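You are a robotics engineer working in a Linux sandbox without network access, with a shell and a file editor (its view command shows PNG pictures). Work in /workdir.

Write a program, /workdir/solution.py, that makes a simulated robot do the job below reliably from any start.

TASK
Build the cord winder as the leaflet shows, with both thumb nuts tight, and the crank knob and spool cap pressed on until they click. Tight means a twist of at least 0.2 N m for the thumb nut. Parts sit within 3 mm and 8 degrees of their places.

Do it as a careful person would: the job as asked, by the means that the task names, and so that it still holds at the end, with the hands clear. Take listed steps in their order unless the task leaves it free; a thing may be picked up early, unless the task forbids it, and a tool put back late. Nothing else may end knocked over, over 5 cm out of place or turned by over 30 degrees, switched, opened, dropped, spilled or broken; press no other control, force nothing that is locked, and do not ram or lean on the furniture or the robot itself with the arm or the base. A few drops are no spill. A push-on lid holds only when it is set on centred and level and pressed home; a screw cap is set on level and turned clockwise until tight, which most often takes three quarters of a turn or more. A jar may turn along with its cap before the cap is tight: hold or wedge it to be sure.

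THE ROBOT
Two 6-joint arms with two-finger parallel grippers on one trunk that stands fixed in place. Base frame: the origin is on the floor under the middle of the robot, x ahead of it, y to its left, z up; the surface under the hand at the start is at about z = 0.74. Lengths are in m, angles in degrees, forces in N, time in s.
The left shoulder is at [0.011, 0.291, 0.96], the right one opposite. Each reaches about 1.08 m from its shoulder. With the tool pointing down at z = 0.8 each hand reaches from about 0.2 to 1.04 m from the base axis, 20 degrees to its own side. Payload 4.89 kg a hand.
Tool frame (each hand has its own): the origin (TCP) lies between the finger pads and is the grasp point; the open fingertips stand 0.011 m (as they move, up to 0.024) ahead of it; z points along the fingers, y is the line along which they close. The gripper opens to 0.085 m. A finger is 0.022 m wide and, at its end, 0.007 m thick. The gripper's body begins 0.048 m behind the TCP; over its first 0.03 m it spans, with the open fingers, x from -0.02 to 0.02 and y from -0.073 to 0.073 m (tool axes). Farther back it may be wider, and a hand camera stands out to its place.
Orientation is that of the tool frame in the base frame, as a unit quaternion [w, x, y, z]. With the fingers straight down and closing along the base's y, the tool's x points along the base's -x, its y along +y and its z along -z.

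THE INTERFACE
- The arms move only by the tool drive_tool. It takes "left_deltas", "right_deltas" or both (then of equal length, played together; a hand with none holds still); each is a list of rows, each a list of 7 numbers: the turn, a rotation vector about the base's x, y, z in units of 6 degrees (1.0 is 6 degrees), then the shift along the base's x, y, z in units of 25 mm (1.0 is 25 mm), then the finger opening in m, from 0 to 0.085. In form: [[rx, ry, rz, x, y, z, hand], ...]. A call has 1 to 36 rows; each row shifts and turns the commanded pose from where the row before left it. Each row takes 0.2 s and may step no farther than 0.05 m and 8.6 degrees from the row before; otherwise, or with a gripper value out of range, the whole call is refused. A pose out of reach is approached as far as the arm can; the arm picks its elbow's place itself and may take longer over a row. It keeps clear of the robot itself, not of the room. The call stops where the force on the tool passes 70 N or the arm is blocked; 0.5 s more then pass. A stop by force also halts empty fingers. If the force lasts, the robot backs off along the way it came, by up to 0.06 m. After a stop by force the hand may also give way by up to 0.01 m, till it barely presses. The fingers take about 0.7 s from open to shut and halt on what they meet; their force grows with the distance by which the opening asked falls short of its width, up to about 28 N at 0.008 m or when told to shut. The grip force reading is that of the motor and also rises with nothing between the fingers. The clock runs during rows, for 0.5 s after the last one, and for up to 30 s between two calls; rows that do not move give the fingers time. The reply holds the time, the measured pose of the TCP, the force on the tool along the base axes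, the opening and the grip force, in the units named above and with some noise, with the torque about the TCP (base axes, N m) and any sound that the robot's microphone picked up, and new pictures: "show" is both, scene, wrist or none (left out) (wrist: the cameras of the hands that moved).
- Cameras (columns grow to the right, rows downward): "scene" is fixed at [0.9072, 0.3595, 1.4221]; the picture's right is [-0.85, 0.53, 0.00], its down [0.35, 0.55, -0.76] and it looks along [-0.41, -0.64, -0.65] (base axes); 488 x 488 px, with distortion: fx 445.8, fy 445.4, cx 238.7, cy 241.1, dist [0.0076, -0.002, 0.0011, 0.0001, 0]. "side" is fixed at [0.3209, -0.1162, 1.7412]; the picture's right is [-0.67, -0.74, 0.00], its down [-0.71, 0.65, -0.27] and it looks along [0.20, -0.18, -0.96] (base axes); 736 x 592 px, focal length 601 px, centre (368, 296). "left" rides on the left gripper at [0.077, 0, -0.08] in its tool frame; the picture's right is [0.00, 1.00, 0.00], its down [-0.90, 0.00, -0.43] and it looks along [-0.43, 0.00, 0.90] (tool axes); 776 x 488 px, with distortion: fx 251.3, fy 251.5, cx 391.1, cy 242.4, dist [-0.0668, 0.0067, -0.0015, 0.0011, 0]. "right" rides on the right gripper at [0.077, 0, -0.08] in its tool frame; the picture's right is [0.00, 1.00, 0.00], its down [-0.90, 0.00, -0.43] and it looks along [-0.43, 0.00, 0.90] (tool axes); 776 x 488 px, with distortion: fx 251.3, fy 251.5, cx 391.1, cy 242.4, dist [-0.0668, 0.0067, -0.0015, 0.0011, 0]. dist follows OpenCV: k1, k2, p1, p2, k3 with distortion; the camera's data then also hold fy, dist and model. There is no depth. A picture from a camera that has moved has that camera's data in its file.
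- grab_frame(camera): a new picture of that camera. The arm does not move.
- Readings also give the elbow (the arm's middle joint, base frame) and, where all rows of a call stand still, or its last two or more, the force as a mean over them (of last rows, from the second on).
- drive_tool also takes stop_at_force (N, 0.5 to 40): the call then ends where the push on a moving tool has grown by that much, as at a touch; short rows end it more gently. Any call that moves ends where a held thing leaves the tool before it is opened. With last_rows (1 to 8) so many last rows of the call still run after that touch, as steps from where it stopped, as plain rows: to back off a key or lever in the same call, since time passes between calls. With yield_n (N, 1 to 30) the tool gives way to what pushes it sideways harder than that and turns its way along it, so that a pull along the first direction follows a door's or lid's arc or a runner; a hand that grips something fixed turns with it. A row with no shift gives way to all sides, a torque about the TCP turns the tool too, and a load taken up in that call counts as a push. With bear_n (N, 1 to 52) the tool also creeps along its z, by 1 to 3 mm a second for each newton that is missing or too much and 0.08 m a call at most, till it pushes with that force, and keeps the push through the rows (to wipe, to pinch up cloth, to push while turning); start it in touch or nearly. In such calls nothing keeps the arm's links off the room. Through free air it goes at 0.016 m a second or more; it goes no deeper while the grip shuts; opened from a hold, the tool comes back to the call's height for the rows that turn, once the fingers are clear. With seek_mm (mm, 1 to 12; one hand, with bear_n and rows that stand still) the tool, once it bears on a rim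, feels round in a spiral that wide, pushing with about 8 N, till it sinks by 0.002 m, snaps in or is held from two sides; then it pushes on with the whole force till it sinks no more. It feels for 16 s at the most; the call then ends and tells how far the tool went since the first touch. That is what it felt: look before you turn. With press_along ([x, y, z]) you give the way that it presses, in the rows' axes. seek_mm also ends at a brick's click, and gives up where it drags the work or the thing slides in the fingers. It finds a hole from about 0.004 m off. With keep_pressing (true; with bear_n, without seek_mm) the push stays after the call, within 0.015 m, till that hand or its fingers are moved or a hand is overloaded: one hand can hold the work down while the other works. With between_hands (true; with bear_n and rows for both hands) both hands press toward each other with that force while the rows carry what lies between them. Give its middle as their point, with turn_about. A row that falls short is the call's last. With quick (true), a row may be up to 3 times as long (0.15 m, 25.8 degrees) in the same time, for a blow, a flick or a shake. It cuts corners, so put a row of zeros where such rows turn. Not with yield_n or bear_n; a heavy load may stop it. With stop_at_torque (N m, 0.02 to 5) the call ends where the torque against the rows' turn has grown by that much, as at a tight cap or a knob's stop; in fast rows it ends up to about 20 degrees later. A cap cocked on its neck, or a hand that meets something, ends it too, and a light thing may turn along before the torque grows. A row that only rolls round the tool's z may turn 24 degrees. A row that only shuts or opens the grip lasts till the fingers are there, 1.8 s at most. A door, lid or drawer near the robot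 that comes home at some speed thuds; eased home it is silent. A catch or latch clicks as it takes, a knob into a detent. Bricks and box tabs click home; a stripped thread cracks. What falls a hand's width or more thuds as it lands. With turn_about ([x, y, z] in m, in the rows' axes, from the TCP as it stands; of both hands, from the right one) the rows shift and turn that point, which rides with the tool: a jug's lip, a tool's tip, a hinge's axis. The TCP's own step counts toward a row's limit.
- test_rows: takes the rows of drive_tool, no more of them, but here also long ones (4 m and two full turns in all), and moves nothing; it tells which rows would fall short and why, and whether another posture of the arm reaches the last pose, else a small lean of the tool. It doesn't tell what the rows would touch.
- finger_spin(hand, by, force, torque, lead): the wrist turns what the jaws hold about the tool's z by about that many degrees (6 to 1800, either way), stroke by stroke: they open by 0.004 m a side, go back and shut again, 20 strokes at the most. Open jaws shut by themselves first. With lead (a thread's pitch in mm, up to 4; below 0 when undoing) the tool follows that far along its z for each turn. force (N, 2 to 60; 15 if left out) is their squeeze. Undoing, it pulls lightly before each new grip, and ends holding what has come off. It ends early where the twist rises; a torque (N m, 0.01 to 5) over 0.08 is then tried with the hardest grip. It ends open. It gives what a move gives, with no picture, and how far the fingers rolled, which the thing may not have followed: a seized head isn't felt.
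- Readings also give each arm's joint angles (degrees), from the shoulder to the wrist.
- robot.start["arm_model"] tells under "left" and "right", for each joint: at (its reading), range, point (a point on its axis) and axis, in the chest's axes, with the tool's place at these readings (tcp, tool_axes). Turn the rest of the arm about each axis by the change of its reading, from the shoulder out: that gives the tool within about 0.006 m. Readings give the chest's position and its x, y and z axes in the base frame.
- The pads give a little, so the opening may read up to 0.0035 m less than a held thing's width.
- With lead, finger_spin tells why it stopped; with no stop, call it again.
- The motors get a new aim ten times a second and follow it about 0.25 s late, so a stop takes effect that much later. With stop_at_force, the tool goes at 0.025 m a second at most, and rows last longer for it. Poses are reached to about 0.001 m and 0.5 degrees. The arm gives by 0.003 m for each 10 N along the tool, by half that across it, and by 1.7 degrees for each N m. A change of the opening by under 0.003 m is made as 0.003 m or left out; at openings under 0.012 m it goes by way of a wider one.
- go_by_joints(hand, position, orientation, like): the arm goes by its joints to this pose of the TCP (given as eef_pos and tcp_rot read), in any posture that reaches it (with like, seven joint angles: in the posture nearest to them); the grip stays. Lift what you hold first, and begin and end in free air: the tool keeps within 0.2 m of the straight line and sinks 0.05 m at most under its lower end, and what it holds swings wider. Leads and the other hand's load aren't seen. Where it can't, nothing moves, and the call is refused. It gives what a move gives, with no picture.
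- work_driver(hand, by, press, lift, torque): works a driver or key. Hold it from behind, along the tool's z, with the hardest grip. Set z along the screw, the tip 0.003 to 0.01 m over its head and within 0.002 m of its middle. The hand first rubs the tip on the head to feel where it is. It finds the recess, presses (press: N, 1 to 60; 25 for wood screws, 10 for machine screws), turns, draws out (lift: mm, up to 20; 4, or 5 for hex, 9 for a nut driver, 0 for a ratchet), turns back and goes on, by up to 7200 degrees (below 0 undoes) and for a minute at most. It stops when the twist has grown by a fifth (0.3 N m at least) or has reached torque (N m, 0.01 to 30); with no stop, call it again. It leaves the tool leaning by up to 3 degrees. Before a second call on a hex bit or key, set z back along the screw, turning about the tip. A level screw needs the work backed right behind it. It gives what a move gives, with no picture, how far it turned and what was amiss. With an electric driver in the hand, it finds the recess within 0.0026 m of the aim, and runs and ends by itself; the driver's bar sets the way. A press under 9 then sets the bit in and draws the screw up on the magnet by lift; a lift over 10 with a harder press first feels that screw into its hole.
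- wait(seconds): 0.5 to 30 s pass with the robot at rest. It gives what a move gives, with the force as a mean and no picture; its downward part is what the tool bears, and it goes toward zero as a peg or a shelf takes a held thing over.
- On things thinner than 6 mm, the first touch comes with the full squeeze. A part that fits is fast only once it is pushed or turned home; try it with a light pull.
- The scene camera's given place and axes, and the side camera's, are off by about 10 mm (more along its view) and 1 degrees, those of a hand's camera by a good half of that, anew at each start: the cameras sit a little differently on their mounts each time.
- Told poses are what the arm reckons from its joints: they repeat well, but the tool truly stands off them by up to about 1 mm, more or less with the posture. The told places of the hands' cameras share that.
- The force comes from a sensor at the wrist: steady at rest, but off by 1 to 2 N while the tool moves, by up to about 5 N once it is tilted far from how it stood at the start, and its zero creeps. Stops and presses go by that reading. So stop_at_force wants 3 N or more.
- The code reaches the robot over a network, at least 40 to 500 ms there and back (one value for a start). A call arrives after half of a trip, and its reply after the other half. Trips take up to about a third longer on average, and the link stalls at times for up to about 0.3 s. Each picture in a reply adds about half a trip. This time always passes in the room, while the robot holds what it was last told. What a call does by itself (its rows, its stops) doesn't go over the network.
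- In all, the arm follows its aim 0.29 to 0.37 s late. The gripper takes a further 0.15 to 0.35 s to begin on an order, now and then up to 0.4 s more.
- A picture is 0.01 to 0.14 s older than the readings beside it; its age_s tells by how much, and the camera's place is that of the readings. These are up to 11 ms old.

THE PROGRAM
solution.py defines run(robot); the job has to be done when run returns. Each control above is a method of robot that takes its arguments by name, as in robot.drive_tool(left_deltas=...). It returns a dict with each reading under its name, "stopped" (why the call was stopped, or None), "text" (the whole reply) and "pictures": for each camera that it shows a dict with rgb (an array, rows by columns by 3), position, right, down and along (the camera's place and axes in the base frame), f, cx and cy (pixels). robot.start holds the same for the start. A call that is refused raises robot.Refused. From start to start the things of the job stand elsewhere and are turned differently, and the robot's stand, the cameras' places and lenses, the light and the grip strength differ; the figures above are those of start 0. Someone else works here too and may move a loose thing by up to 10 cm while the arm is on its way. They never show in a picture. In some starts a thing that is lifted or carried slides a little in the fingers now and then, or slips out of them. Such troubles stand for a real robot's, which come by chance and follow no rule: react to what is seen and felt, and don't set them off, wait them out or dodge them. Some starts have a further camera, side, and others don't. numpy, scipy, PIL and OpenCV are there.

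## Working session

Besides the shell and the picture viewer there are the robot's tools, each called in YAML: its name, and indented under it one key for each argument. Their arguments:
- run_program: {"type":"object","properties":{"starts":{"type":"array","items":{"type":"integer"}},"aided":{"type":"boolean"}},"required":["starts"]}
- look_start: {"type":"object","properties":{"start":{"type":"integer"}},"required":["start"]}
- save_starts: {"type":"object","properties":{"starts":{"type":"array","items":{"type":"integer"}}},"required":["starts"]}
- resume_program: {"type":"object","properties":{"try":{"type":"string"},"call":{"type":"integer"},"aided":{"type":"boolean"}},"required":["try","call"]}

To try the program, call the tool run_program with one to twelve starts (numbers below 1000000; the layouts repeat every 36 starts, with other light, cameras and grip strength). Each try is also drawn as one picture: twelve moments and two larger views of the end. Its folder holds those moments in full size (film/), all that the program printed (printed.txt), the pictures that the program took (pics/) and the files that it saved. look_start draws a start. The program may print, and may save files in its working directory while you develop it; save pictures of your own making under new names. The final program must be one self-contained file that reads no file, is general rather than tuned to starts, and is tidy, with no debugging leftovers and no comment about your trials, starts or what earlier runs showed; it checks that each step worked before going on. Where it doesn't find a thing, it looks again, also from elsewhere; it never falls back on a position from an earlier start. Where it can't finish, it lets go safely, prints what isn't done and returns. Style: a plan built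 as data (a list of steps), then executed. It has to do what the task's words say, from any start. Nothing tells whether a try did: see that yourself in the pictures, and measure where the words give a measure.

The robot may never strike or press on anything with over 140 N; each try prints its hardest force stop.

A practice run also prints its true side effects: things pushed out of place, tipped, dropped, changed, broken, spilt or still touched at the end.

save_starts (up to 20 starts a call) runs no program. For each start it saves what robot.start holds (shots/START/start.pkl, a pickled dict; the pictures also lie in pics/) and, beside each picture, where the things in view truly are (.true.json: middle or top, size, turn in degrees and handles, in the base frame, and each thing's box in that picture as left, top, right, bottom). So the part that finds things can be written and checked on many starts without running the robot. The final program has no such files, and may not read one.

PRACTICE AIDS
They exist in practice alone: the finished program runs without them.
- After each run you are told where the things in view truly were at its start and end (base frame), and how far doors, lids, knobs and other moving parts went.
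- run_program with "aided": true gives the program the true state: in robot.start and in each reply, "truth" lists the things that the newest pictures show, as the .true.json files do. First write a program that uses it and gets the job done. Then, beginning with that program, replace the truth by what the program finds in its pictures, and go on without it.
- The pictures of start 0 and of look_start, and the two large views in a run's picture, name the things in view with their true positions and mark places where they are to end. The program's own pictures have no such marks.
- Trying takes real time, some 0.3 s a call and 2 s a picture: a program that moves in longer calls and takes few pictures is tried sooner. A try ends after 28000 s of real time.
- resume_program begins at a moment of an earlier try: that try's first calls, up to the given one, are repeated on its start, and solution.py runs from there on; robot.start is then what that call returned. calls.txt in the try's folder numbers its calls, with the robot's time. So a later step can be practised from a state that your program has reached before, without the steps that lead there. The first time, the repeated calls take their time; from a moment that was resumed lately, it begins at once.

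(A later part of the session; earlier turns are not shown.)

```bash
cd /workdir && cat src/g_build.py
```

```text
# ---------------------------------------------------------------- building

THREAD_TURN = 2190
SNUG_TWIST, TIGHT_TWIST, FIRM_TWIST = 0.09, 0.22, 0.28
GEARING = {"large gear": 1, "idler gear": -26 / 20, "spindle gear": 26 / 12}
ATTEMPTS = 8


class Impasse(Exception):
    """Something went wrong that no further attempt can mend."""


class Step(NamedTuple):
    """One step of the leaflet. Lengths are in mm, turns in degrees."""
    action: str
    kind: str
    on: str = "base"        # the part in whose frame the seat is given
    seat: tuple = (0, 0, 0)
    turn: float = 0         # the part's turn on its seat
    period: float = 10      # turned by this much, it fits just as well
    entry: float = 0        # how far above its seat it first meets what it goes on
    catch: float = 0        # how far above its seat it rests until it is pressed or screwed home
    twist: float = 0        # how far to twist it to and fro if it hangs
    facing: float = None    # the heading on the base to which it is then turned
    sag: float = 0          # how far it tips once it is let go


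class Builder(Bench):
    """Carries out the steps."""

    stand = None  # where the base was found to stand; each fit to a single picture starts from there

    @property
    def base(self):
        return self.named("base")

    def fit_winder(self, frames, views, *how):
        """Fits the base, with the bridge once that is on it, to pictures; all that is built on it goes along."""
        back, bridge = inverse(self.base.frame), [part for part in self.built if part.kind == "bridge"]
        share = try_out(self.base, frames, views, self.things, *how, riders=bridge)
        for part in set(self.built) - {self.base, *bridge}:
            part.frame = self.base.frame @ back @ part.frame
        return share

    def look_at_winder(self, view):
        if self.fit_winder([self.stand, self.base.frame], [view]) < PLAUSIBLE:
            self.base.known = LOST
            raise Setback("the base is not where it was")

    def find_winder(self):
        """Finds the base anew, with all that is built on it."""
        for look in (lambda: self.look_round(self.base.middle), self.overview):
            views = look()
            found = find("base", views, self.besides(*self.built))
            frames = [self.stand, *(spun(found.frame, (0, 180)) if found else [])]
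            if self.fit_winder(frames, views, ON_TABLE, WIDE) > PLAUSIBLE:
                self.base.known, self.stand = CLOSELY, self.base.frame
                return
        raise Setback("the base is not to be found")

    def draw_near(self, step):
        """Drags the base by its farther stud if some of it lies beyond the right arm's reach."""
        def slack(place):
            return self.right.fold(tool_pose(place + 0.13 * UP, 0))[0]

        def studs():
            return sorted(apply(self.loose(step.kind).frame, [(x * MM, 0, 0) for x in STUDS]), key=slack)

        if slack(studs()[0]) > 8 * MM:
            return
        hand = self.pick_up(self.base, lambda grasp: 100 * (
            np.linalg.norm((self.base.frame @ grasp.tool)[:2, 3] - studs()[0][:2]) > 0.05))
        (far, near), terrain, options = studs(), self.terrain(), []
        for aside in range(-45, 46, 15):
            pull = (18 * MM - slack(far)) / np.cos(np.radians(aside))
            goal = far - pull * heading(np.degrees(np.arctan2(*(far - self.right.pivot)[1::-1])) + aside)
            move = nudged(pose(goal), np.r_[0, 0, 0, turn_between(far - near, goal - near)]) @ pose(-far)
            options.append((terrain.crowding(apply(move @ self.base.frame, self.base.shape.skin)) + pull / 0.02, move))
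        hand.go(cheapest(options)[1] @ hand.aim, stride=4 * MM, stop_at_force=25)
        self.let_go(hand)
        self.clear_hands()
        self.survey()
        if slack(studs()[0]) < 8 * MM:
            raise Setback("the base is still too far off")

    def study_base(self, step):
        """Takes close pictures of the base, which settle where it stands and how the right camera sits."""
        base = self.loose(step.kind)
        views = self.look_round(base.middle, 0.13, hand=self.right)
        find_turn(base, views, self.things)
        calibrate(self.besides(self.named("leaflet")), self.surveyed + views, (4, 2.5, 1.5, 1.5))
        if agreement(base, views, self.things) < CONVINCING:
            self.things.remove(base)
            raise Setback("the base is not where it seemed to be")
        base.known, self.stand, self.built, self.surveyed = CLOSELY, base.frame, [base], []

    def seats(self, step):
        """The poses in which the step's part sits right."""
        parent = self.named(step.on).frame
        yaws = yaw_of(parent) + step.turn + np.arange(0, 360, step.period)
        if step.facing is not None:
            yaws = [min(yaws, key=lambda yaw: abs(wrap(yaw - yaw_of(self.base.frame) - step.facing)))]
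        return [pose(apply(parent, np.multiply(step.seat, MM)), yaw) for yaw in yaws]

    def seated(self, step, yaw):
        """The pose of the step's part at rest on its seat."""
        return pose(self.seats(step)[0][:3, 3], yaw) @ nudged(pose(), np.radians((0, 0, 0, 0, step.sag, 0)))

    def at_seat(self, step, yaw):
        """The pose of the tool that holds the step's part on its seat."""
        return tool_pose(self.seats(step)[0][:3, 3] + upright_grasps(step.kind)[0].tool[:3, 3], yaw)

    def over_seat(self, step, part):
        return (part.frame - self.seats(step)[0])[:3, 3]

    def sits(self, step, part):
        """Whether the part rests on its seat or its catch."""
        x, y, z = self.over_seat(step, part) / MM
        return np.hypot(x, y) < 3 and -3 < z < step.catch + 3 and lean_of(part.frame) < 8

    def count_in(self, step, part):
        part.frame, part.known = self.seated(step, yaw_of(part.frame)), CLOSELY
        self.built.append(part)

    def terrain_for(self, step):
        return self.terrain(*(thing for thing in self.besides(*self.built) if thing.kind == step.kind))

    def bring_over(self, step, yaw=None):
        """Fetches the step's part and holds it just above its seat, with the tool at this yaw or at the safest."""
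        hand, terrain, grasps = self.right, self.terrain_for(step), upright_grasps(step.kind)
        hazards = [min(100, terrain.hazard(hand, self.at_seat(step, turn), grasps[0].width + RELEASE_ROOM,
                                           step.entry * MM + 0.04)) for turn in range(0, 360, 5)]

        def hazard(tool):
            return hazards[round(yaw_and_lean(tool)[0] / 5) % len(hazards)]

        def onward(grasp):
            return min(hazard(seat @ grasp.tool) for seat in seats)

        def cost(tool):
            if yaw is None:
                return hazard(tool) + abs(hand.roll(tool) - hand.roll(hand.aim)) / 120
            return abs(wrap(yaw_and_lean(tool)[0] - yaw))

        def above(height):
            tool = min((seat @ inverse(hand.hold) for seat in self.seats(step)), key=cost)
            return raised(tool, (step.entry + height) * MM)

        def check(view):
            self.check_hold(hand)
            self.look_at_winder(view)
            if not self.review_hold(hand, view):
                raise Setback(f"the {step.kind} has slid in the fingers")
            if step.on == "crank":
                fit(self.named(step.on), [view], self.things, spread((1, 1, 0), (0, 0, 5)), (3, 2, 1.5))

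        seats = self.seats(step)
        least = min(map(onward, grasps))
        part = self.fetch(step.kind, lambda grasp: 0 if grasp.drawback else onward(grasp) - least)
        check(self.travel(hand, above(30)))
        check(hand.look(above(7)))
        hand.settle(above(4))
        return part

    def wiggle(self, radius, twist):
        """Bears lightly on the held part while leading it round a small circle and twisting it to and fro."""
        hand = self.right
        middle, angles = hand.load.frame[:3, 3], np.linspace(0, 2 * np.pi, 17)[1:]
        circle = [pose(middle + radius * heading(np.degrees(2 * angle)) * min(1, 2.5 * np.sin(angle / 2)),
                       twist * np.sin(angle)) @ pose(-middle) @ hand.aim for angle in angles]
        hand.go(*circle, bear_n=4)

    def lower(self, step):
        """Lets the held part down until it rests on its seat or its catch."""
        hand, part, hangs = self.right, self.right.load, 0
        while hangs < 4:
            touched = hand.feel_down(self.over_seat(step, part)[2] + (5 - step.catch) * MM)
            self.check_hold(hand)
            height = self.over_seat(step, part)[2]
            if not touched and not hand.clicked:
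                break
            if height < (step.catch + 3) * MM:
                hand.go(rest=3, bear_n=4)
                return
            self.wiggle((0.5 + 0.6 * hangs) * MM, step.twist * min(1, (hangs + 1) / 3))
            hangs += self.over_seat(step, part)[2] > height - 1.5 * MM
        self.base.known = LOST
        raise Setback(f"the {part.kind} does not find its seat")

    def swing(self, facing):
        """Leads the held crank round to a heading on the base; the gears turn with it."""
        hand, start = self.right, self.right.load.frame
        turn = wrap(facing + yaw_of(self.base.frame) - yaw_of(start))
        hand.go(pose(start[:3, 3], turn) @ pose(-start[:3, 3]) @ hand.aim, swing=3, stop_at_force=12)
        turn = wrap(yaw_of(hand.load.frame) - yaw_of(start))
        for part in self.built:
            part.frame = part.frame @ pose(yaw=turn * GEARING.get(part.kind, 0))

    def confirm(self, step, part):
        """Lifts the hand off and checks in a picture that the part sits in its place."""
        hand, part.known = self.right, LOST
        hand.go(raised(hand.aim, 0.02))
        hand.opening = 0.06
        view = hand.look(raised(hand.aim, 0.05))
        self.look_at_winder(view)
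        yaws = yaw_of(part.frame) + (np.zeros(1) if step.facing is None else np.arange(-24, 25, 6))
        frames = [frame for yaw in yaws for frame in shifted(self.seated(step, yaw), UP, (0, 4, 8, 12))]
        share = try_out(part, frames, [view], self.things, spread((1, 1, 1.5), (0, 0, 3)))
        if share < PLAUSIBLE or not self.sits(step, part):
            raise Setback(f"the {part.kind} may not sit in its place")

    def put_on(self, step):
        part = self.loose(step.kind)
        if not self.sits(step, part):
            part = self.bring_over(step)
            self.lower(step)
            if step.facing is not None:
                self.swing(step.facing)
            self.let_go(self.right)
            self.confirm(step, part)
        self.count_in(step, part)

    def thumb_home(self, step):
        """Presses on the step's part with the shut fingertips, and tells whether that left it home."""
        hand = self.right
        top = apply(self.seats(step)[0], (SHAPES[step.kind].corners[:, 2].max() + fingertip(0)) * UP)
        hand.go(raised(hand.aim, 0.04))
        hand.set_fingers(0)
        self.travel(hand, tool_pose(top + 0.02 * UP, hand.azimuth(tool_pose(top, 0)) + hand.roll(hand.aim)))
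        pressed = hand.feel_down(0.034, 36, 1.5 * MM)
        return hand.clicked or pressed and abs(hand.frame[2, 3] - top[2]) < 2 * MM

    def press_on(self, step):
        hand, part = self.right, self.loose(step.kind)
        if not self.sits(step, part):
            part = self.bring_over(step)
            self.lower(step)
            if not hand.clicked:
                hand.feel_down(self.over_seat(step, part)[2] + 8 * MM, 28, 1.5 * MM)
            self.let_go(hand)
        part.known = LOST
        if not hand.clicked and not self.thumb_home(step):
            raise Setback(f"the {part.kind} did not click")
        self.count_in(step, part)

    def free_arc(self, step):
        """The yaws at which the longest clockwise stroke of the fingers round a nut begins and ends."""
        terrain, skin = self.terrain_for(step), gripper(round(GRIPS[step.kind][0].width + 13)).skin
        yaws = self.right.azimuth(self.at_seat(step, 0)) + np.arange(160, -161, -4)
        runs, _ = ndimage.label([terrain.room(apply(self.at_seat(step, yaw), skin), 6 * MM, False).min() > 0
                                 for yaw in yaws])
        if not runs.any():
            raise Impasse("there is no room to turn the nut")
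        free = yaws[runs == np.bincount(runs[runs > 0]).argmax()]
        return free[0], free[-1]

    def grip_nut(self, step, yaw, opening):
        """Takes a new grip on the nut that sits on the step's stud."""
        hand = self.right
        hand.set_fingers(hand.grasp.width + RELEASE_ROOM)
        self.fit_winder([self.stand, self.base.frame], [hand.look(self.at_seat(step, yaw))])
        hand.settle(self.at_seat(step, yaw))
        hand.set_fingers(opening)
        if abs(hand.read("width") - hand.grasp.width) > 2.5 * MM:
            self.let_go(hand)
            raise Setback("the nut is not on its stud")

    def run_down(self, step, yaw, stroke, most):
        """Turns a nut briskly and lightly, stroke by stroke, until it is snug; tells how far it went."""
        hand, turned = self.right, 0
        loose, light = hand.grasp.width + 7 * MM, hand.grasp.width - 4 * MM
        self.grip_nut(step, yaw, light)
        while turned < most and not hand.roll_by((-stroke, light), stop_at_torque=SNUG_TWIST):
            turned += stroke
            hand.roll_by((0, loose), (stroke, loose), (0, light))
        return turned

    def tighten(self, step, yaw, stroke, twist):
        """Turns a nut slowly with the hardest grip, and tells whether it took this twist."""
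        hand = self.right
        self.grip_nut(step, yaw, 0)
        stopped = hand.go(nudged(hand.aim, np.radians((0, 0, 0, 0, 0, -stroke))), swing=3, stop_at_torque=twist)
        self.let_go(hand)
        return "torque" in (stopped or "")

    def screw_on(self, step):
        hand, (first, last) = self.right, self.free_arc(step)
        nut = self.bring_over(step, first - 5)
        self.lower(step)
        axis, stroke, turned = nut.frame[:3, 3], first - last, min(first - last - 10, 120)
        hand.drive([pose(axis, -turn) @ pose(-axis) @ hand.aim for turn in np.linspace(0, turned, 16)[1:]], bear_n=4)
        hand.load, nut.known, short = None, LOST, min(stroke, 75)
        while turned < THREAD_TURN + 900:
            turned += self.run_down(step, first, stroke, THREAD_TURN + 500 - turned) + short
            if self.tighten(step, first, short, TIGHT_TWIST):
                if turned + stroke < 0.7 * THREAD_TURN:
                    raise Impasse("the nut binds before it is down")
                self.tighten(step, first, short, FIRM_TWIST)
                return self.count_in(step, nut)
        raise Impasse("the nut does not get tight")

    def inspect(self, _):
        """Looks at the finished winder from three sides, to see that all on top of it is still in its place."""
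        views = self.look_round(self.base.middle, 0.13, hand=self.right)
        self.fit_winder([self.base.frame], views)
        for part in self.built[1:]:
            turns = range(-24, 25, 6) if part.kind == "crank" else [0]
            riders = [self.named("crank knob")] * (part.kind == "crank")
            frames = spun(part.frame, turns)
            if part.kind not in GEARING and try_out(part, frames, views, self.things, riders=riders) < 0.2:
                raise Impasse(f"the {part.kind} is not to be seen in its place")

    def carry_out(self, step):
        """Tries a step until it is done."""
        for _ in range(ATTEMPTS):
            try:
                self.clear_hands()
                if self.built and self.base.known == LOST:
                    self.find_winder()
                self.right.clicked = False
                return getattr(self, step.action)(step)
            except Setback as setback:
                print(f"Setback: {setback}.")
        raise Impasse("no attempt worked")


# The crank is left over the bridge, which bears it while the knob is pressed on and keeps it from sagging.
PLAN = [
    Step("draw_near", "base"),
    Step("study_base", "base"),
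    Step("put_on", "large gear", seat=(GEAR_AXES["large gear"], 0, 15.5), period=180, entry=19),
    Step("put_on", "spindle gear", seat=(GEAR_AXES["spindle gear"], 0, 15.5), period=60, entry=19),
    Step("put_on", "idler gear", seat=(GEAR_AXES["idler gear"], 0, 15.5), turn=9, period=18, entry=11.5, twist=9),
    Step("put_on", "bridge", seat=(sum(STUDS) / 2, 0, 27), period=360, entry=64, twist=1.5),
    Step("screw_on", "thumb nut", seat=(STUDS[0], 0, 37), entry=12, catch=6),
    Step("screw_on", "thumb nut", seat=(STUDS[1], 0, 37), entry=12, catch=6),
    Step("put_on", "crank", "large gear", (0, 0, 23.4), period=60, entry=13.5, twist=25, facing=180, sag=3),
    Step("press_on", "crank knob", "crank", (CRANK_ARM + 0.4, 0, 14.1), entry=16.5, catch=3),
    Step("put_on", "spool", "spindle gear", (0, 0, 23.2), period=60, entry=52.5, twist=25),
    Step("press_on", "spool cap", "spindle gear", (0, 0, 64.3), entry=11.3, catch=1.5),
    Step("put_on", "cord guide", seat=(TAB, 0, 13.6), period=180, entry=16.5, twist=5),
    Step("inspect", "winder"),
]


def run(robot):
    builder, to_do = Builder(robot), list(PLAN)
    try:
        while to_do:
            builder.carry_out(to_do[0])
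            to_do.pop(0)
        print("The cord winder is built.")
    except Exception as error:
        print(f"Stopped: {error}. Not done:", ", ".join(f"{step.action} {step.kind}" for step in to_do))
    builder.clear_hands()
    for hand in (builder.left, builder.right):
        builder.park(hand)
```

```bash
cd /workdir && cat src/f_bench.py
```

```text
# ---------------------------------------------------------------- knowing, fetching and setting down

LOOKOUTS = {
    "left": [(0.52, 0.06, -35, 0), (0.78, 0.08, 0, 8), (0.74, 0.22, 45, 0)],
    "right": [(0.52, -0.58, 0, 0), (0.72, -0.68, -45, 0), (0.86, -0.52, 0, 8), (0.84, -0.22, 0, 8),
              (0.70, -0.12, 60, 0), (0.52, -0.24, 0, 0), (0.69, -0.36, 0, 0)],
}
LOOKOUT_HEIGHT = 1.05
STOCK = ["leaflet", "base", "bridge", "large gear", "idler gear", "spool", "spindle gear", "crank", "spool cap",
         "crank knob", "cord guide", "thumb nut", "thumb nut"]
CONVINCING, LIKELY, PLAUSIBLE = 0.42, 0.32, 0.25  # shares of a thing's edges that pictures bear out


class Setback(Exception):
    """Something went wrong that another attempt may mend."""


def cheapest(options):
    """The option whose first entry is the least."""
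    return min(options, key=lambda option: option[0], default=(np.inf,))


class Bench:
    """The two hands and what they know of the table."""

    def __init__(self, robot):
        self.left, self.right = Hand(robot, "left"), Hand(robot, "right")
        self.things, self.built, self.surveyed = [], [], []
        self.clutter = np.zeros(WORK_AREA.counts, bool)

    def named(self, kind):
        return next((thing for thing in self.things if thing.kind == kind), None)

    def besides(self, *parts):
        return [thing for thing in self.things if thing not in parts]

    def terrain(self, *without):
        return Terrain(self.besides(self.left.load, self.right.load, *without), self.clutter)

    def park(self, hand):
        place = np.array([0.36, 0.52 * hand.side, LOOKOUT_HEIGHT])
        if np.linalg.norm(hand.aim[:3, 3] - place) > 0.02:
            hand.go(*self.terrain().route(hand, tool_pose(place, 0)))

    def travel(self, hand, goal):
        """Takes the hand to the goal over all that stands in the way, and returns the picture from there."""
        self.park(self.left if hand is self.right else self.right)
        for _ in range(2):
            view = hand.look(*self.terrain().route(hand, goal))
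            self.check_hold(hand)
            if np.linalg.norm((view.tool - goal)[:3, 3]) < 6 * MM:
                return view
        raise Setback(f"the {hand.name} hand did not get where it was sent")

    def check_hold(self, hand):
        """Makes sure by the fingers' opening that the held part has not fallen, or sunk to hang by a thinner end."""
        part, width = hand.load, float(hand.read("width"))
        if part and width < hand.grasp.width - 5 * MM:
            if width > 3 * MM:
                hand.grasp, hand.hold = hand.grasp._replace(width=width), raised(hand.hold, 0.02)
            else:
                hand.load, part.frame = None, part.settled().frame
            part.known = LOST
            raise Setback(f"the {part.kind} slipped from the fingers")

    def overview(self):
        views = []
        for hand, other in ((self.left, self.right), (self.right, self.left)):
            self.park(other)
            hand.go(raised(hand.aim, LOOKOUT_HEIGHT - hand.aim[2, 3]))
            hand.opening = WIDE_OPEN
            views += [hand.look(tool_pose((x, y, LOOKOUT_HEIGHT), yaw, -pitch * heading(yaw + 90)))
                      for x, y, yaw, pitch in LOOKOUTS[hand.name]]
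        return views

    def take_stock(self, views, kinds):
        """Finds those of these things that are not yet known."""
        for number, kind in enumerate(kinds):
            if sum(thing.kind == kind for thing in self.things) <= kinds[:number].count(kind):
                thing = find(kind, views, self.things)
                self.things += [thing] if thing else []

    def survey(self):
        """Looks over the whole table; before building begins, it learns from what it finds how the cameras sit."""
        views = self.overview()
        if not self.built:
            self.surveyed = views
            for kinds, reaches in ((["base"], (12, 8, 5, 3)), (STOCK[:6], (10, 7, 4, 2.5)), (STOCK, (5, 3, 2, 1.5))):
                self.things = []
                self.take_stock(views, kinds)
                calibrate(self.besides(self.named("leaflet")), views, reaches)
            self.things = []
        self.take_stock(views, STOCK)
        self.clutter = clutter_map(views, self.things)

    def viewpoint(self, hand, spot, roll, height, back):
        """A safe pose from which to look at a spot: the tool stands back from it, and this high at the least."""
        terrain, azimuth, options = self.terrain(), hand.azimuth(tool_pose(spot, 0)), []
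        for inward in np.arange(-0.1, 0.4, 0.02):
            place = np.r_[spot[:2], TABLE + height] - back * heading(azimuth + roll) - inward * heading(azimuth)
            tool = tool_pose(place, azimuth + roll)
            lift = max(0, 25 * MM - terrain.room(apply(tool, gripper(85).skin[::3]), 20 * MM).min(),
                       80 * MM - terrain.room(hand.fold(tool)[1], 60 * MM).min())
            in_reach = hand.reaches(raised(tool, lift)) and hand.reaches(raised(tool, lift + 0.04))
            options.append((abs(inward) + lift + (not in_reach), raised(tool, lift)))
        return cheapest(options)[1]

    def look_round(self, spot, height=0.23, back=0.0, hand=None):
        """Pictures of a spot from three sides."""
        right, left = (np.hypot(*(spot - each.pivot)[:2]) for each in (self.right, self.left))
        hand = hand or (self.right if right < max(0.9, left) else self.left)
        hand.opening = WIDE_OPEN
        rolls = np.array([110, 0, -110]) * (1 if hand.roll(hand.aim) > 0 else -1)
        return [self.travel(hand, self.viewpoint(hand, spot, roll, height, back)) for roll in rolls]

    def examine(self, part, spot):
        """Takes close pictures of a spot, fits the part to them however it lies, and tells how well it fits."""
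        part.frame, others = pose((*spot[:2], TABLE)), self.besides(part)
        views = self.look_round(spot, 0.045 + part.shape.radius, 0.04)
        spot, *_ = lumps(part.kind, views, others, WORK_AREA.distances(spot) < 0.03, 1) + [spot]
        part.frame = find_anyhow(part.kind, views, spot, others).frame
        return agreement(part, views, others) * min(1, 2 * paint_share(part, views, others))

    def hunt(self, part):
        """Finds a lost part: round the place where it was last known, and failing that all over the table."""
        last, centre, sightings = part.frame, part.centre, []
        cluttered = ndimage.binary_dilation(self.clutter, iterations=2)
        favour = (1 - 0.8 * cluttered) / (1 + 25 * WORK_AREA.distances(centre) ** 2)
        for look in (lambda: self.look_round(centre), self.overview):
            for spot in lumps(part.kind, look(), self.besides(part), favour, 4):
                favour = favour * (WORK_AREA.distances(spot) > 0.025)
                sightings.append((-self.examine(part, spot), part.frame))
                if -sightings[-1][0] > LIKELY:
                    part.known = CLOSELY
                    return
        if -cheapest(sightings)[0] < PLAUSIBLE:
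            part.frame = last
            raise Setback(f"the {part.kind} is not to be found")
        part.frame, part.known = cheapest(sightings)[1], CLOSELY

    def loose(self, kind):
        """The loose part of this kind to take next: one that is lost or has fallen, or else the nearest."""
        def spares():
            return [thing for thing in self.besides(*self.built) if thing.kind == kind]

        if not spares():
            self.survey()
        if not spares():
            self.things.append(Thing(kind, pose((*WORK_AREA.place(WORK_AREA.counts / 2), TABLE)), LOST))
        part = min(spares(), key=lambda thing: (thing.stands(), np.linalg.norm(thing.middle - self.right.pivot)))
        if part.known == LOST:
            self.hunt(part)
        return part

    def recognise(self, part, view):
        """Fits a part to a close picture, and finds it lost if it is not there."""
        rough = part.known == ROUGHLY
        if rough:
            try_out(part, spun(part.frame, ROUGH_TURNS.get(part.kind, [0])), [view], self.things, ON_TABLE, WIDE)
            find_turn(part, [view], self.things)
        frames = [pose((x * MM, y * MM, 0)) @ part.frame for x in (0, -1.5, 1.5) for y in (0, -1.5, 1.5)]
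        try_out(part, frames, [view], self.things)
        there = agreement(part, [view], self.things) > (CONVINCING if rough else PLAUSIBLE)
        part.known = CLOSELY if there else LOST
        if not there:
            raise Setback(f"the {part.kind} is not where it was")

    def choose_grasp(self, part, onward):
        """The safest hand and grasp; onward rates what is to follow a grasp."""
        terrain, surroundings = self.terrain(), self.terrain(part)

        def rated(hand, grasp):
            tool = part.frame @ grasp.tool
            cost = terrain.hazard(hand, tool, grasp.opening) + abs(hand.roll(tool) - hand.roll(hand.aim)) / 120
            if cost < np.inf and grasp.drawback and surroundings.hazard(hand, tool, grasp.width) == np.inf:
                cost = np.inf
            return cost + grasp.drawback + onward(grasp), hand, grasp

        options = [rated(self.right, grasp) for grasp in upright_grasps(part.kind) if part.stands()]
        for room, fair in ((FINGER_ROOM, 12), (RELEASE_ROOM, 45)):
            if cheapest(options)[0] > fair:
                options += [rated(hand, grasp._replace(room=room, drawback=grasp.drawback + 2 * (hand is self.left)))
                            for grasp in pinches(part) for hand in (self.right, self.left)]
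        if cheapest(options)[0] == np.inf:
            part.known = LOST
            raise Setback(f"no hand can get at the {part.kind}")
        return cheapest(options)[1:]

    def pick_up(self, part, onward):
        """Takes hold of a part with one of the hands, and returns that hand."""
        for height in (0.1, 0.05):
            hand, grasp = self.choose_grasp(part, onward)
            hand.opening = grasp.opening
            self.recognise(part, self.travel(hand, raised(part.frame @ grasp.tool, height)))
        self.close_on(hand, part, grasp)
        return hand

    def close_on(self, hand, part, grasp):
        """Lowers the open fingers round a part, shuts them, and finds how it sits between them."""
        tool = part.frame @ grasp.tool
        hand.go(raised(tool, 0.045), tool, stride=4 * MM, stop_at_force=6)
        if hand.frame[2, 3] < tool[2, 3] + 2.5 * MM:
            hand.set_fingers(0, show="wrist")
        if abs(hand.read("width") - grasp.width) > 2.5 * MM:
            hand.set_fingers(grasp.opening)
            part.known = LOST
            raise Setback(f"the fingers did not close on the {part.kind} as they should")
        view = hand.view()
        closing = unit(view.tool[:3, 1] * (1, 1, 0))
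        centred, across = pose(closing * ((view.tool - tool)[:3, 3] @ closing)) @ part.frame, np.cross(closing, UP)
        hand.likeness = try_out(part, shifted(centred, across, (0, -1.2, 1.2, -2.4, 2.4)), [view], self.things)
        if hand.likeness < PLAUSIBLE:
            hand.likeness = try_out(part, shifted(centred, across, np.arange(-9, 9.1, 1.5)), [view], self.things)
        hand.load, hand.hold, hand.grasp = part, inverse(view.tool) @ part.frame, grasp

    def review_hold(self, hand, view):
        """Fits the part in the fingers to a picture, and tells whether it sits there as it did."""
        part, slides = hand.load, [length for length in np.arange(-10, 10.1, 0.5) if abs(length) > 1.9]
        slid = Thing(part.kind, view.tool @ hand.hold)
        likeness = try_out(part, [slid.frame], [view], self.things)
        has_slid = try_out(slid, shifted(slid.frame, view.tool[:3, 2], slides), [view], self.besides(part),
                           reaches=()) > 1.25 * likeness + 0.05
        hand.hold = inverse(view.tool) @ (slid if has_slid else part).frame
        return not has_slid and likeness > 0.45 * hand.likeness

    def let_go(self, hand):
        hand.load = None
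        hand.set_fingers(hand.grasp.width + RELEASE_ROOM)

    def resting_pose(self, hand, place, yaw):
        """The tool's pose with the held part on this place of the table, and as upright as it can be stood."""
        tool = tool_pose(place, yaw) @ nudged(pose(), np.r_[0, 0, 0, turn_between(way_up(hand.hold[:3, 2]), -UP)])
        part = Thing(hand.load.kind, tool @ hand.hold)
        lowest = min(part.foot, apply(tool, gripper(round(hand.grasp.width / MM)).corners)[:, 2].min() - 1.5 * MM)
        return pose(place - (*part.centre[:2], lowest)) @ tool

    def set_down(self, hand):
        """Sets the held part down, as upright as may be, on a free spot where the right hand can take it again."""
        part, terrain = hand.load, self.terrain()
        rim = np.vstack([ring(radius, 2 * MM, sides=30) for radius in (0.01, 0.035, 0.06)])
        places = [np.array([x, y, TABLE]) for x in np.arange(0.47, 0.86, 0.03) for y in np.arange(-0.65, 0.1, 0.03)]
        spots = [(10 * np.linalg.norm(place - part.middle) + terrain.crowding(place + rim), place)
                 for place in places if 0.45 < np.hypot(*(place - self.right.pivot)[:2]) < 0.84]
        options = []
        for cost, place in sorted(spots, key=lambda spot: spot[0]):
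            for yaw in range(0, 360, 20):
                tool = self.resting_pose(hand, place, yaw)
                skin = apply(raised(tool, MM) @ hand.hold, part.shape.skin[::4])
                options.append((cost + terrain.hazard(hand, tool, hand.grasp.opening) + 10 * terrain.crowding(skin)
                                + abs(hand.roll(tool) - hand.roll(hand.aim)) / 60, place, yaw))
            if cheapest(options)[0] < cost + 4:
                break
        _, place, yaw = cheapest(options)
        self.review_hold(hand, self.travel(hand, raised(self.resting_pose(hand, place, yaw), 0.02)))
        hand.go(raised(self.resting_pose(hand, place, yaw), 0.012))
        self.put_down(hand)

    def put_down(self, hand):
        """Lowers the held part until it or a finger touches, and lets it go."""
        part = hand.load
        hand.feel_down(hand.aim[2, 3] - TABLE, 3)
        self.check_hold(hand)
        self.let_go(hand)
        hand.set_fingers(hand.grasp.opening)
        upright = lean_of(part.frame) < 15 and abs(part.foot - TABLE) < 3 * MM
        part.frame, part.known = part.settled().frame, ROUGHLY if upright else LOST

    def fetch(self, kind, onward):
        """Gets a part upright into the right hand, standing it up or bringing it nearer first if need be."""
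        for _ in range(5):
            hand = self.pick_up(self.loose(kind), onward)
            if not hand.grasp.drawback:
                return hand.load
            self.set_down(hand)
        raise Setback(f"the {kind} cannot be taken upright")

    def clear_hands(self):
        """Lets go safely of what is held, and lifts the hands off the work."""
        for hand in (self.left, self.right):
            for release in (self.set_down, self.put_down):
                with contextlib.suppress(Setback):
                    if hand.load:
                        release(hand)
            if hand.aim[2, 3] < 0.88:
                hand.go(raised(hand.aim, 0.88 - hand.aim[2, 3]))
```

```bash
cd /workdir && cat src/e_planning.py && cat dev/wrap.py
```

```text
# ---------------------------------------------------------------- grasps and free space

CLUTTER_HEIGHT = 0.085
FINGER_ROOM, RELEASE_ROOM = 24 * MM, 10 * MM
LEANS = (-40, -30, -20, -10, 0, 10, 20, 30, 40, 45, 50)


class Grip(NamedTuple):
    """Where the pads may bear on a part: the width between them, and a stretch of an axis (all in mm)."""
    width: float
    low: float
    high: float
    turns: tuple = range(0, 360, 10)    # the tool's turns about the axis
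    axis: np.ndarray = pose()           # the frame, in the part's own, whose z is that axis


# A part is built in with its first grip; the others serve to move it or to stand it up.
GRIPS = {
    "base": [Grip(17.6, 15, 27, axis=pose((x * MM, 0, 0))) for x in STUDS],
    "large gear": [Grip(17.6, 11.8, 22.5), Grip(55.2, 1.8, 10)],
    "spindle gear": [Grip(16, 11.8, 22.5), Grip(27.2, 1.8, 10)],
    "idler gear": [Grip(43.2, 1.8, 10, range(9, 360, 18))],
    "bridge": [Grip(31.7, 1.8, 10, (0, 180)),
               Grip(10, -14, 14, (0, 180), nudged(pose(), (0, 0, 5 * MM, np.pi / 2, 0, 0)))],
    "thumb nut": [Grip(25.4, 3, 14)],
    "crank": [Grip(23.8, 2, 14, (0, 180)), Grip(56.8, 2, 14, (90, 270), pose((16.5 * MM, 0, 0)))],
    "crank knob": [Grip(18.6, 7, 24)],
    "spool": [Grip(45.8, 1.2, 3), Grip(45.8, 37.1, 40.2)],
    "spool cap": [Grip(23.7, 3, 11.8)],
    "cord guide": [Grip(23.9, 5, 22, (0, 180)), Grip(18, 5, 22, (90, 270))],
}


class Grasp(NamedTuple):
    """The tool's pose in a part's frame and the width between the pads. A grasp for building has no drawback."""
    tool: np.ndarray
    width: float
    drawback: float = 0
    room: float = FINGER_ROOM

    @property
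    def opening(self):
        return min(self.width + self.room, WIDE_OPEN)


@functools.cache
def upright_grasps(kind):
    grip = GRIPS[kind][0]
    place = (grip.low * MM + fingertip(grip.width * MM)) * UP
    return [Grasp(grip.axis @ tool_pose(place, turn), grip.width * MM) for turn in grip.turns]


def way_up(axis):
    """The way up, in the tool's frame, that comes nearest to a held part's axis and keeps the gripper off the table."""
    lean = np.clip(np.arctan2(axis[0], abs(axis[1]) - axis[2]), *np.radians((LEANS[0], LEANS[-1])))
    side = np.clip(axis[1], -0.6, 0.6)
    return np.array([np.sin(lean), side / np.sqrt(1 - side ** 2), -np.cos(lean)]) * np.sqrt(1 - side ** 2)


def pinch(part, grip, axes):
    """The grasp with these tool axes that holds a part best as it lies and lets it be stood up best, or None."""
    tips = np.array([(x, 0, z) for x in np.arange(-10, 11, 2.5) for z in (0, 2, 4, 6, 9, 12)]) * MM
    line = apply(part.frame @ grip.axis, np.linspace(grip.low, grip.high, 12)[:, None] * MM * UP)
    middle, half, axis = line.mean(0), grip.width / 2 * MM, part.frame[:3, 2] @ axes
    line, body = ((points - middle) @ axes for points in (line, apply(part.frame, part.shape.skin)))

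    def clearance(up):
        return tips @ up - np.abs(up[:2]) @ (11 * MM, half + 18 * MM) - (body @ up).min() - 1.5 * MM

    def between_pads(points, across, along):
        offsets = points - tips[:, None]
        return (np.abs(offsets[..., 0]) < across * MM) & (offsets[..., 2] < along * MM)

    near = body[(np.abs(body[:, 0]) < 30 * MM) & (np.abs(body[:, 1]) < half + 30 * MM)]
    blocked = (between_pads(near[np.abs(near[:, 1]) > half + 1.2 * MM], 12.5, 1.2).any(1)
               | (near[:, 2].min() - tips[:, 2] < -68 * MM) | (clearance(axes[2]) < 0))
    covered = between_pads(line, 9, -1.5).mean(1) * max(1, (grip.high - grip.low) / 7)
    up = way_up(axis)
    costs = (12 * np.maximum(0, 1 - covered) + np.maximum(0, -clearance(up)) / (2 * MM)
             + (np.abs(tips[:, 0]) - np.minimum(tips[:, 2], 6 * MM)) / (10 * MM))
    costs[blocked | (covered < 0.3)] = np.inf
    if costs.min() == np.inf:
        return None
    lean, lean_after, left_over = np.degrees(np.arccos(np.clip((-axes[2, 2], -up[2], up @ axis), -1, 1)))
    tool = pose(middle, axes=axes) @ pose(tips[costs.argmin()] - fingertip(2 * half) * UP)
    return Grasp(inverse(part.frame) @ tool, 2 * half, 10 + costs.min() + (lean + lean_after) / 12 + left_over / 3)


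def pinches(part):
    """The grasps of a part as it lies, with the tool leaning about the line along which it closes."""
    for grip in GRIPS[part.kind]:
        for turn in grip.turns:
            closing = (part.frame @ grip.axis)[:3, :3] @ heading(turn + 90)
            down = unit(closing[2] * closing - UP)
            for lean in LEANS if abs(closing[2]) < 0.6 else ():
                leaning = Rotation.from_euler("y", lean, degrees=True).as_matrix()
                grasp = pinch(part, grip, np.c_[np.cross(closing, down), closing, down] @ leaning)
                if grasp:
                    yield grasp


class Terrain:
    """The height of all that stands on the table; what is not known by name counts as high as a carton."""

    def __init__(self, things, clutter):
        known = np.full(WORK_AREA.counts * 2, TABLE, np.float32)
        for thing in things:
            points = apply(thing.frame, thing.shape.skin)
            np.maximum.at(known, WORK_AREA.cells(points, 2), np.float32(points[:, 2]))
        cluttered = np.float32(TABLE + CLUTTER_HEIGHT * clutter.repeat(2, 0).repeat(2, 1))
        self.heights = {(0, False): known, (0, True): np.maximum(known, cluttered)}

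    def grown(self, margin, wary):
        """The greatest height within the margin of each cell; only the wary count the clutter."""
        if (margin, wary) not in self.heights:
            size = 2 * round(2 * margin / CELL) + 1
            form = cv2.getStructuringElement(cv2.MORPH_ELLIPSE if size < 30 else cv2.MORPH_RECT, (size, size))
            self.heights[margin, wary] = cv2.dilate(self.heights[0, wary], form)
        return self.heights[margin, wary]

    def room(self, points, margin, wary=True):
        """How far each point lies above what stands within the margin of it."""
        return points[:, 2] - self.grown(margin, wary)[WORK_AREA.cells(points, 2)]

    def crowding(self, points, margins=(4 * MM, 10 * MM, 16 * MM, 24 * MM)):
        """Grows with the number of points that come near something."""
        cells = WORK_AREA.cells(points, 2)
        return sum(np.log1p((points[:, 2] < self.grown(margin, True)[cells]).sum()) * weight
                   for margin, weight in zip(margins, (3, 1.5, 0.7, 0.3)))

    def hazard(self, hand, tool, opening, headroom=0.1):
        """A measure of the risk in bringing the tool straight down to this pose; infinite if it cannot be done."""
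        slack, arm = hand.fold(tool)
        roll = abs(hand.roll(tool))
        if roll > 164 or not hand.reaches(tool, 6 * MM) or not hand.reaches(raised(tool, headroom)):
            return np.inf
        points = apply(tool, gripper(round(opening / MM)).skin[::2])
        if self.room(points, 2 * MM, False).min() < 0 or self.room(arm, 50 * MM, False).min() < 55 * MM:
            return np.inf
        return (self.crowding(points) + 5 * (self.room(arm, 60 * MM).min() < 70 * MM)
                + max(0, 25 - slack / MM) / 6 + (roll / 150) ** 2)

    def route(self, hand, goal):
        """The waypoints of the lowest safe way to the goal: up, across over all that stands between, and down."""
        body = gripper(round(hand.opening / MM)).skin[::3]
        if hand.load:
            body = np.vstack([body, apply(hand.hold, hand.load.shape.skin)])
        clearance = 15 * MM if hand.load else 40 * MM
        start, routes = hand.aim, []
        straight = [start] + hand.between(start, goal, 20 * MM)
        for inward in (0, 0.06, 0.12, 0.2) if len(straight) > 4 else (0,):
            via = pose((-inward, 0, 0)) @ straight[len(straight) // 2]
            first = [start] + hand.between(start, via, 20 * MM)
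            steps = first + hand.between(via, goal, 20 * MM)
            rooms = [min(self.room(apply(tool, body), 20 * MM).min(),
                         self.room(hand.fold(tool)[1], 60 * MM).min() - 55 * MM) for tool in steps]
            heights = [tool[2, 3] + max(0, clearance - room) for tool, room in zip(steps, rooms)]
            hull = ConvexHull([*enumerate(heights), (0, 0), (len(steps) - 1, 0)])
            peaks = sorted(index for index in hull.vertices if index < len(steps))
            heights = np.interp(range(len(steps)), peaks, np.take(heights, peaks))
            steps = [raised(tool, height - tool[2, 3]) for tool, height in zip(steps, heights)]
            cost = heights.max() + 0.3 * inward + np.mean([not hand.reaches(tool) for tool in steps])
            routes.append((cost, [steps[index] for index in sorted({*peaks, len(first) - 1})] + [goal]))
        return min(routes, key=lambda route: route[0])[1]


# ======== dev logging (not part of the final program)
import pickle as _pickle, time as _time, traceback as _tb, builtins as _bi, os as _os
np.set_printoptions(precision=1,suppress=True,linewidth=200)
_LOG=open('dev.log','a'); _N=[0]; _VIEWS=[0]; _B=[None]; _T0=_time.process_time(); _CLOCK=[0]
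def _say(*a): _bi.print('#%d t%.0f'%(_N[0],_CLOCK[0]),*a,file=_LOG,flush=True)
def print(*a): _bi.print('#%d'%_N[0],*a,flush=True); _say('PRINT',*a)
def _rel(a,b):
    d=inverse(a)@b; return np.r_[d[:3,3]*1000,np.degrees(cv2.Rodrigues(d[:3,:3])[0].ravel())]
class _Robot:
    def __init__(s,r): s.r=r; s.start=r.start; s.Refused=r.Refused
    def __getstate__(s): return {}
    def __getattr__(s,k):
        if k.startswith('__'): raise AttributeError(k)
        def f(**kw):
            r=getattr(s.r,k)(**kw); _N[0]+=1; _CLOCK[0]=r.get('clock',_CLOCK[0])
            h='left' if 'left_deltas' in kw else 'right'
            opts={a:b for a,b in kw.items() if not a.endswith('deltas') and a!='show'}
            extra=[l for l in r['text'].split('\n') if not l.startswith(('left','right','clock','chest','stopped'))]
            if (opts and opts.get('stop_at_torque',1)>.1) or r['stopped'] or extra:
                _say('  ',k[:6],h,opts,np.array(r[h+'_eef_pos'])*1000,'F',np.array(r[h+'_force']),'w%.1f'%(r[h+'_width']*1000),'Tz %.3f'%r[h+'_wrist_torque'][2] if 'stop_at_torque' in opts else '',(r['stopped'] or '').split('; the comm')[0].replace('the force on the tool changed by as much as was asked','force')[:220],'|'.join(extra)[:200])
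            for hh,p in r.get('pictures',{}).items():
                q=dict(p); q['rgb']=cv2.imencode('.png',p['rgb'])[1]
                b=_B[0]
                _pickle.dump(dict(picture=q,hand=hh,width=r[hh+'_width'],truth=r.get('truth'),mount=getattr(b,hh).mount.step,things=[(t.kind,t.frame) for t in b.things],built=[b.things.index(t) for t in b.built]),open('v%d.pkl'%_N[0],'wb'))
            return r
        return f
def _trace(cls,name,after=None,before=None):
    f=getattr(cls,name)
    def g(self,*a,**k):
        st=before(self,*a) if before else None
        out=f(self,*a,**k)
        if after: after(self,out,st,*a)
        return out
    setattr(cls,name,g)
def _true(s,p):
    """error of a thing's middle against the newest truth"""
    T=[t for h in (s.left,s.right) for t in (h.reply.get('truth') or []) if {'winder base':'base','gear bridge':'bridge','empty spool':'spool'}.get(t['name'],t['name'])==p.kind]
    if not T: return ''
    t=min(T,key=lambda t:np.linalg.norm(t['centre']-p.middle)); return 'true%s tilt %d'%((t['centre']-p.middle)*1000,t['tilt'])
_SH=[0]
_try_out=try_out
def try_out(*a,**k):
    _SH[0]=_try_out(*a,**k); return _SH[0]
def _trace2(cls,name,say,before=None):
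    f=getattr(cls,name)
    def g(self,*a,**k):
        st=before(self,*a) if before else None
        try: out=f(self,*a,**k)
        except Setback: say(self,'SETBACK',st,*a); raise
        say(self,out,st,*a); return out
    setattr(cls,name,g)
_trace(Bench,'survey',lambda s,o,st:_say('survey',s.left.mount.step*1000,s.right.mount.step*1000,len(s.things),'missing',[k for k in set(STOCK) if sum(t.kind==k for t in s.things)<STOCK.count(k)]))
_trace2(Bench,'recognise',lambda s,o,st,p,v:_say(' recognise',p.kind,o or '',_rel(st,p.frame)[[0,1,5]],'%.2f'%agreement(p,[v],s.things)),lambda s,p,v:p.frame)
_trace(Bench,'choose_grasp',lambda s,o,st,p,*a:_say(' grasp',p.kind,o[0].name,'drawback %.0f lean %.0f roll %.0f'%(o[1].drawback,np.linalg.norm(yaw_and_lean(p.frame@o[1].tool)[1]),o[0].roll(p.frame@o[1].tool))))
_trace(Bench,'close_on',lambda s,o,st,h,p,g:_say(' held',p.kind,'w%.1f'%(h.read('width')*1000),_rel(inverse(g.tool),h.hold),'%.2f'%h.likeness))
_trace(Bench,'review_hold',lambda s,o,st,h,v:_say(' hold',o,_rel(st,h.hold),'%.2f'%agreement(h.load,[v],s.things,CREASES)),lambda s,h,v:h.hold)
_trace(Bench,'examine',lambda s,o,st,p,spot:_say(' examined',p.kind,spot*1000,'->',p.middle*1000,'lean %.0f agr %.2f'%(lean_of(p.frame),o),_true(s,p)))
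_trace(Bench,'put_down',lambda s,o,st,h:_say(' put down',st.kind,st.middle*1000,'lean %.0f known'%lean_of(st.frame),st.known),lambda s,h:h.load)
_trace(Builder,'fit_winder',lambda s,o,st,*a:_say(' base',_rel(st,s.base.frame)[[0,1,5]],'%.2f'%o),lambda s,*a:s.stand)
_trace(Builder,'study_base',lambda s,o,st,p:_say(' mount',s.right.mount.step*1000))
_trace(Builder,'lower',lambda s,o,st,p:_say(' lowered',min((_rel(f,s.right.load.frame) for f in s.seats(p)),key=lambda d:abs(d[5]))))
_trace(Builder,'wiggle',lambda s,o,st,*a:_say(' wiggle %.1f %.0f'%(a[0]*1000,a[1]),'sank %.1f'%((st-s.right.load.frame[2,3])*1000)),lambda s,*a:s.right.load.frame[2,3])
_trace(Builder,'free_arc',lambda s,o,st,p:_say(' arc',np.array(o)-yaw_of(s.base.frame)))
_trace(Builder,'run_down',lambda s,o,st,*a:_say(' ran down %.0f'%o))
_trace(Builder,'tighten',lambda s,o,st,*a:_say(' tight',o))
_trace(Builder,'thumb_home',lambda s,o,st,*a:_say(' thumb',o,'clicked',s.right.clicked))
_trace2(Builder,'confirm',lambda s,o,st,step,p:_say(' confirmed',o or '',p.kind,'%.2f'%_SH[0],s.over_seat(step,p)*1000,'yaw %.1f'%yaw_of(inverse(s.base.frame)@p.frame)))
_trace2(Builder,'look_at_winder',lambda s,o,st,v:o and _say(' LOOK',o))
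_trace2(Builder,'inspect',lambda s,o,st,step:_say(' inspected',o or ''))
def _save(s,step):
    _pickle.dump(dict(step=PLAN.index(step),things=[(t.kind,t.frame,t in s.built,t.known) for t in s.things],order=[s.things.index(t) for t in s.built],clutter=s.clutter,stand=s.stand,hands=[(h.mount.step,h.aim,h.opening) for h in (s.left,s.right)]),open('state%d.pkl'%_N[0],'wb'))
_trace(Builder,'carry_out',None,_save)
_carry=Builder.carry_out
def _c(s,step):
    try: return _carry(s,step)
    except Impasse: raise
    except Exception: _say(_tb.format_exc()); _bi.print('CRASH',_tb.format_exc()[-600:]); raise
Builder.carry_out=_c
_RESUME=None
_init=Builder.__init__
def _new(s,robot):
    _init(s,robot); _B[0]=s
    if _RESUME:
        d=_pickle.load(open(_RESUME,'rb')); _N[0]=int(_RESUME.split('state')[-1][:-4]); del PLAN[:d['step']]
        for k,f,b,kn in d['things']:
            s.things.append(Thing(k,f)); s.things[-1].known=kn
        s.built=[s.things[i] for i in d['order']]
        s.clutter=d['clutter']; s.stand=d.get('stand',s.base.frame if s.built else None)
        for h,(m,a,o) in zip((s.left,s.right),d['hands']): h.mount.step=m; h.mount.doubt=1.5*MM; h.aim=a; h.opening=o
Builder.__init__=_new
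_run=run
def run(robot):
    try: _run(_Robot(robot))
    except Exception: _say(_tb.format_exc()); raise
    _say('END cpu %.0f'%(_time.process_time()-_T0))
```

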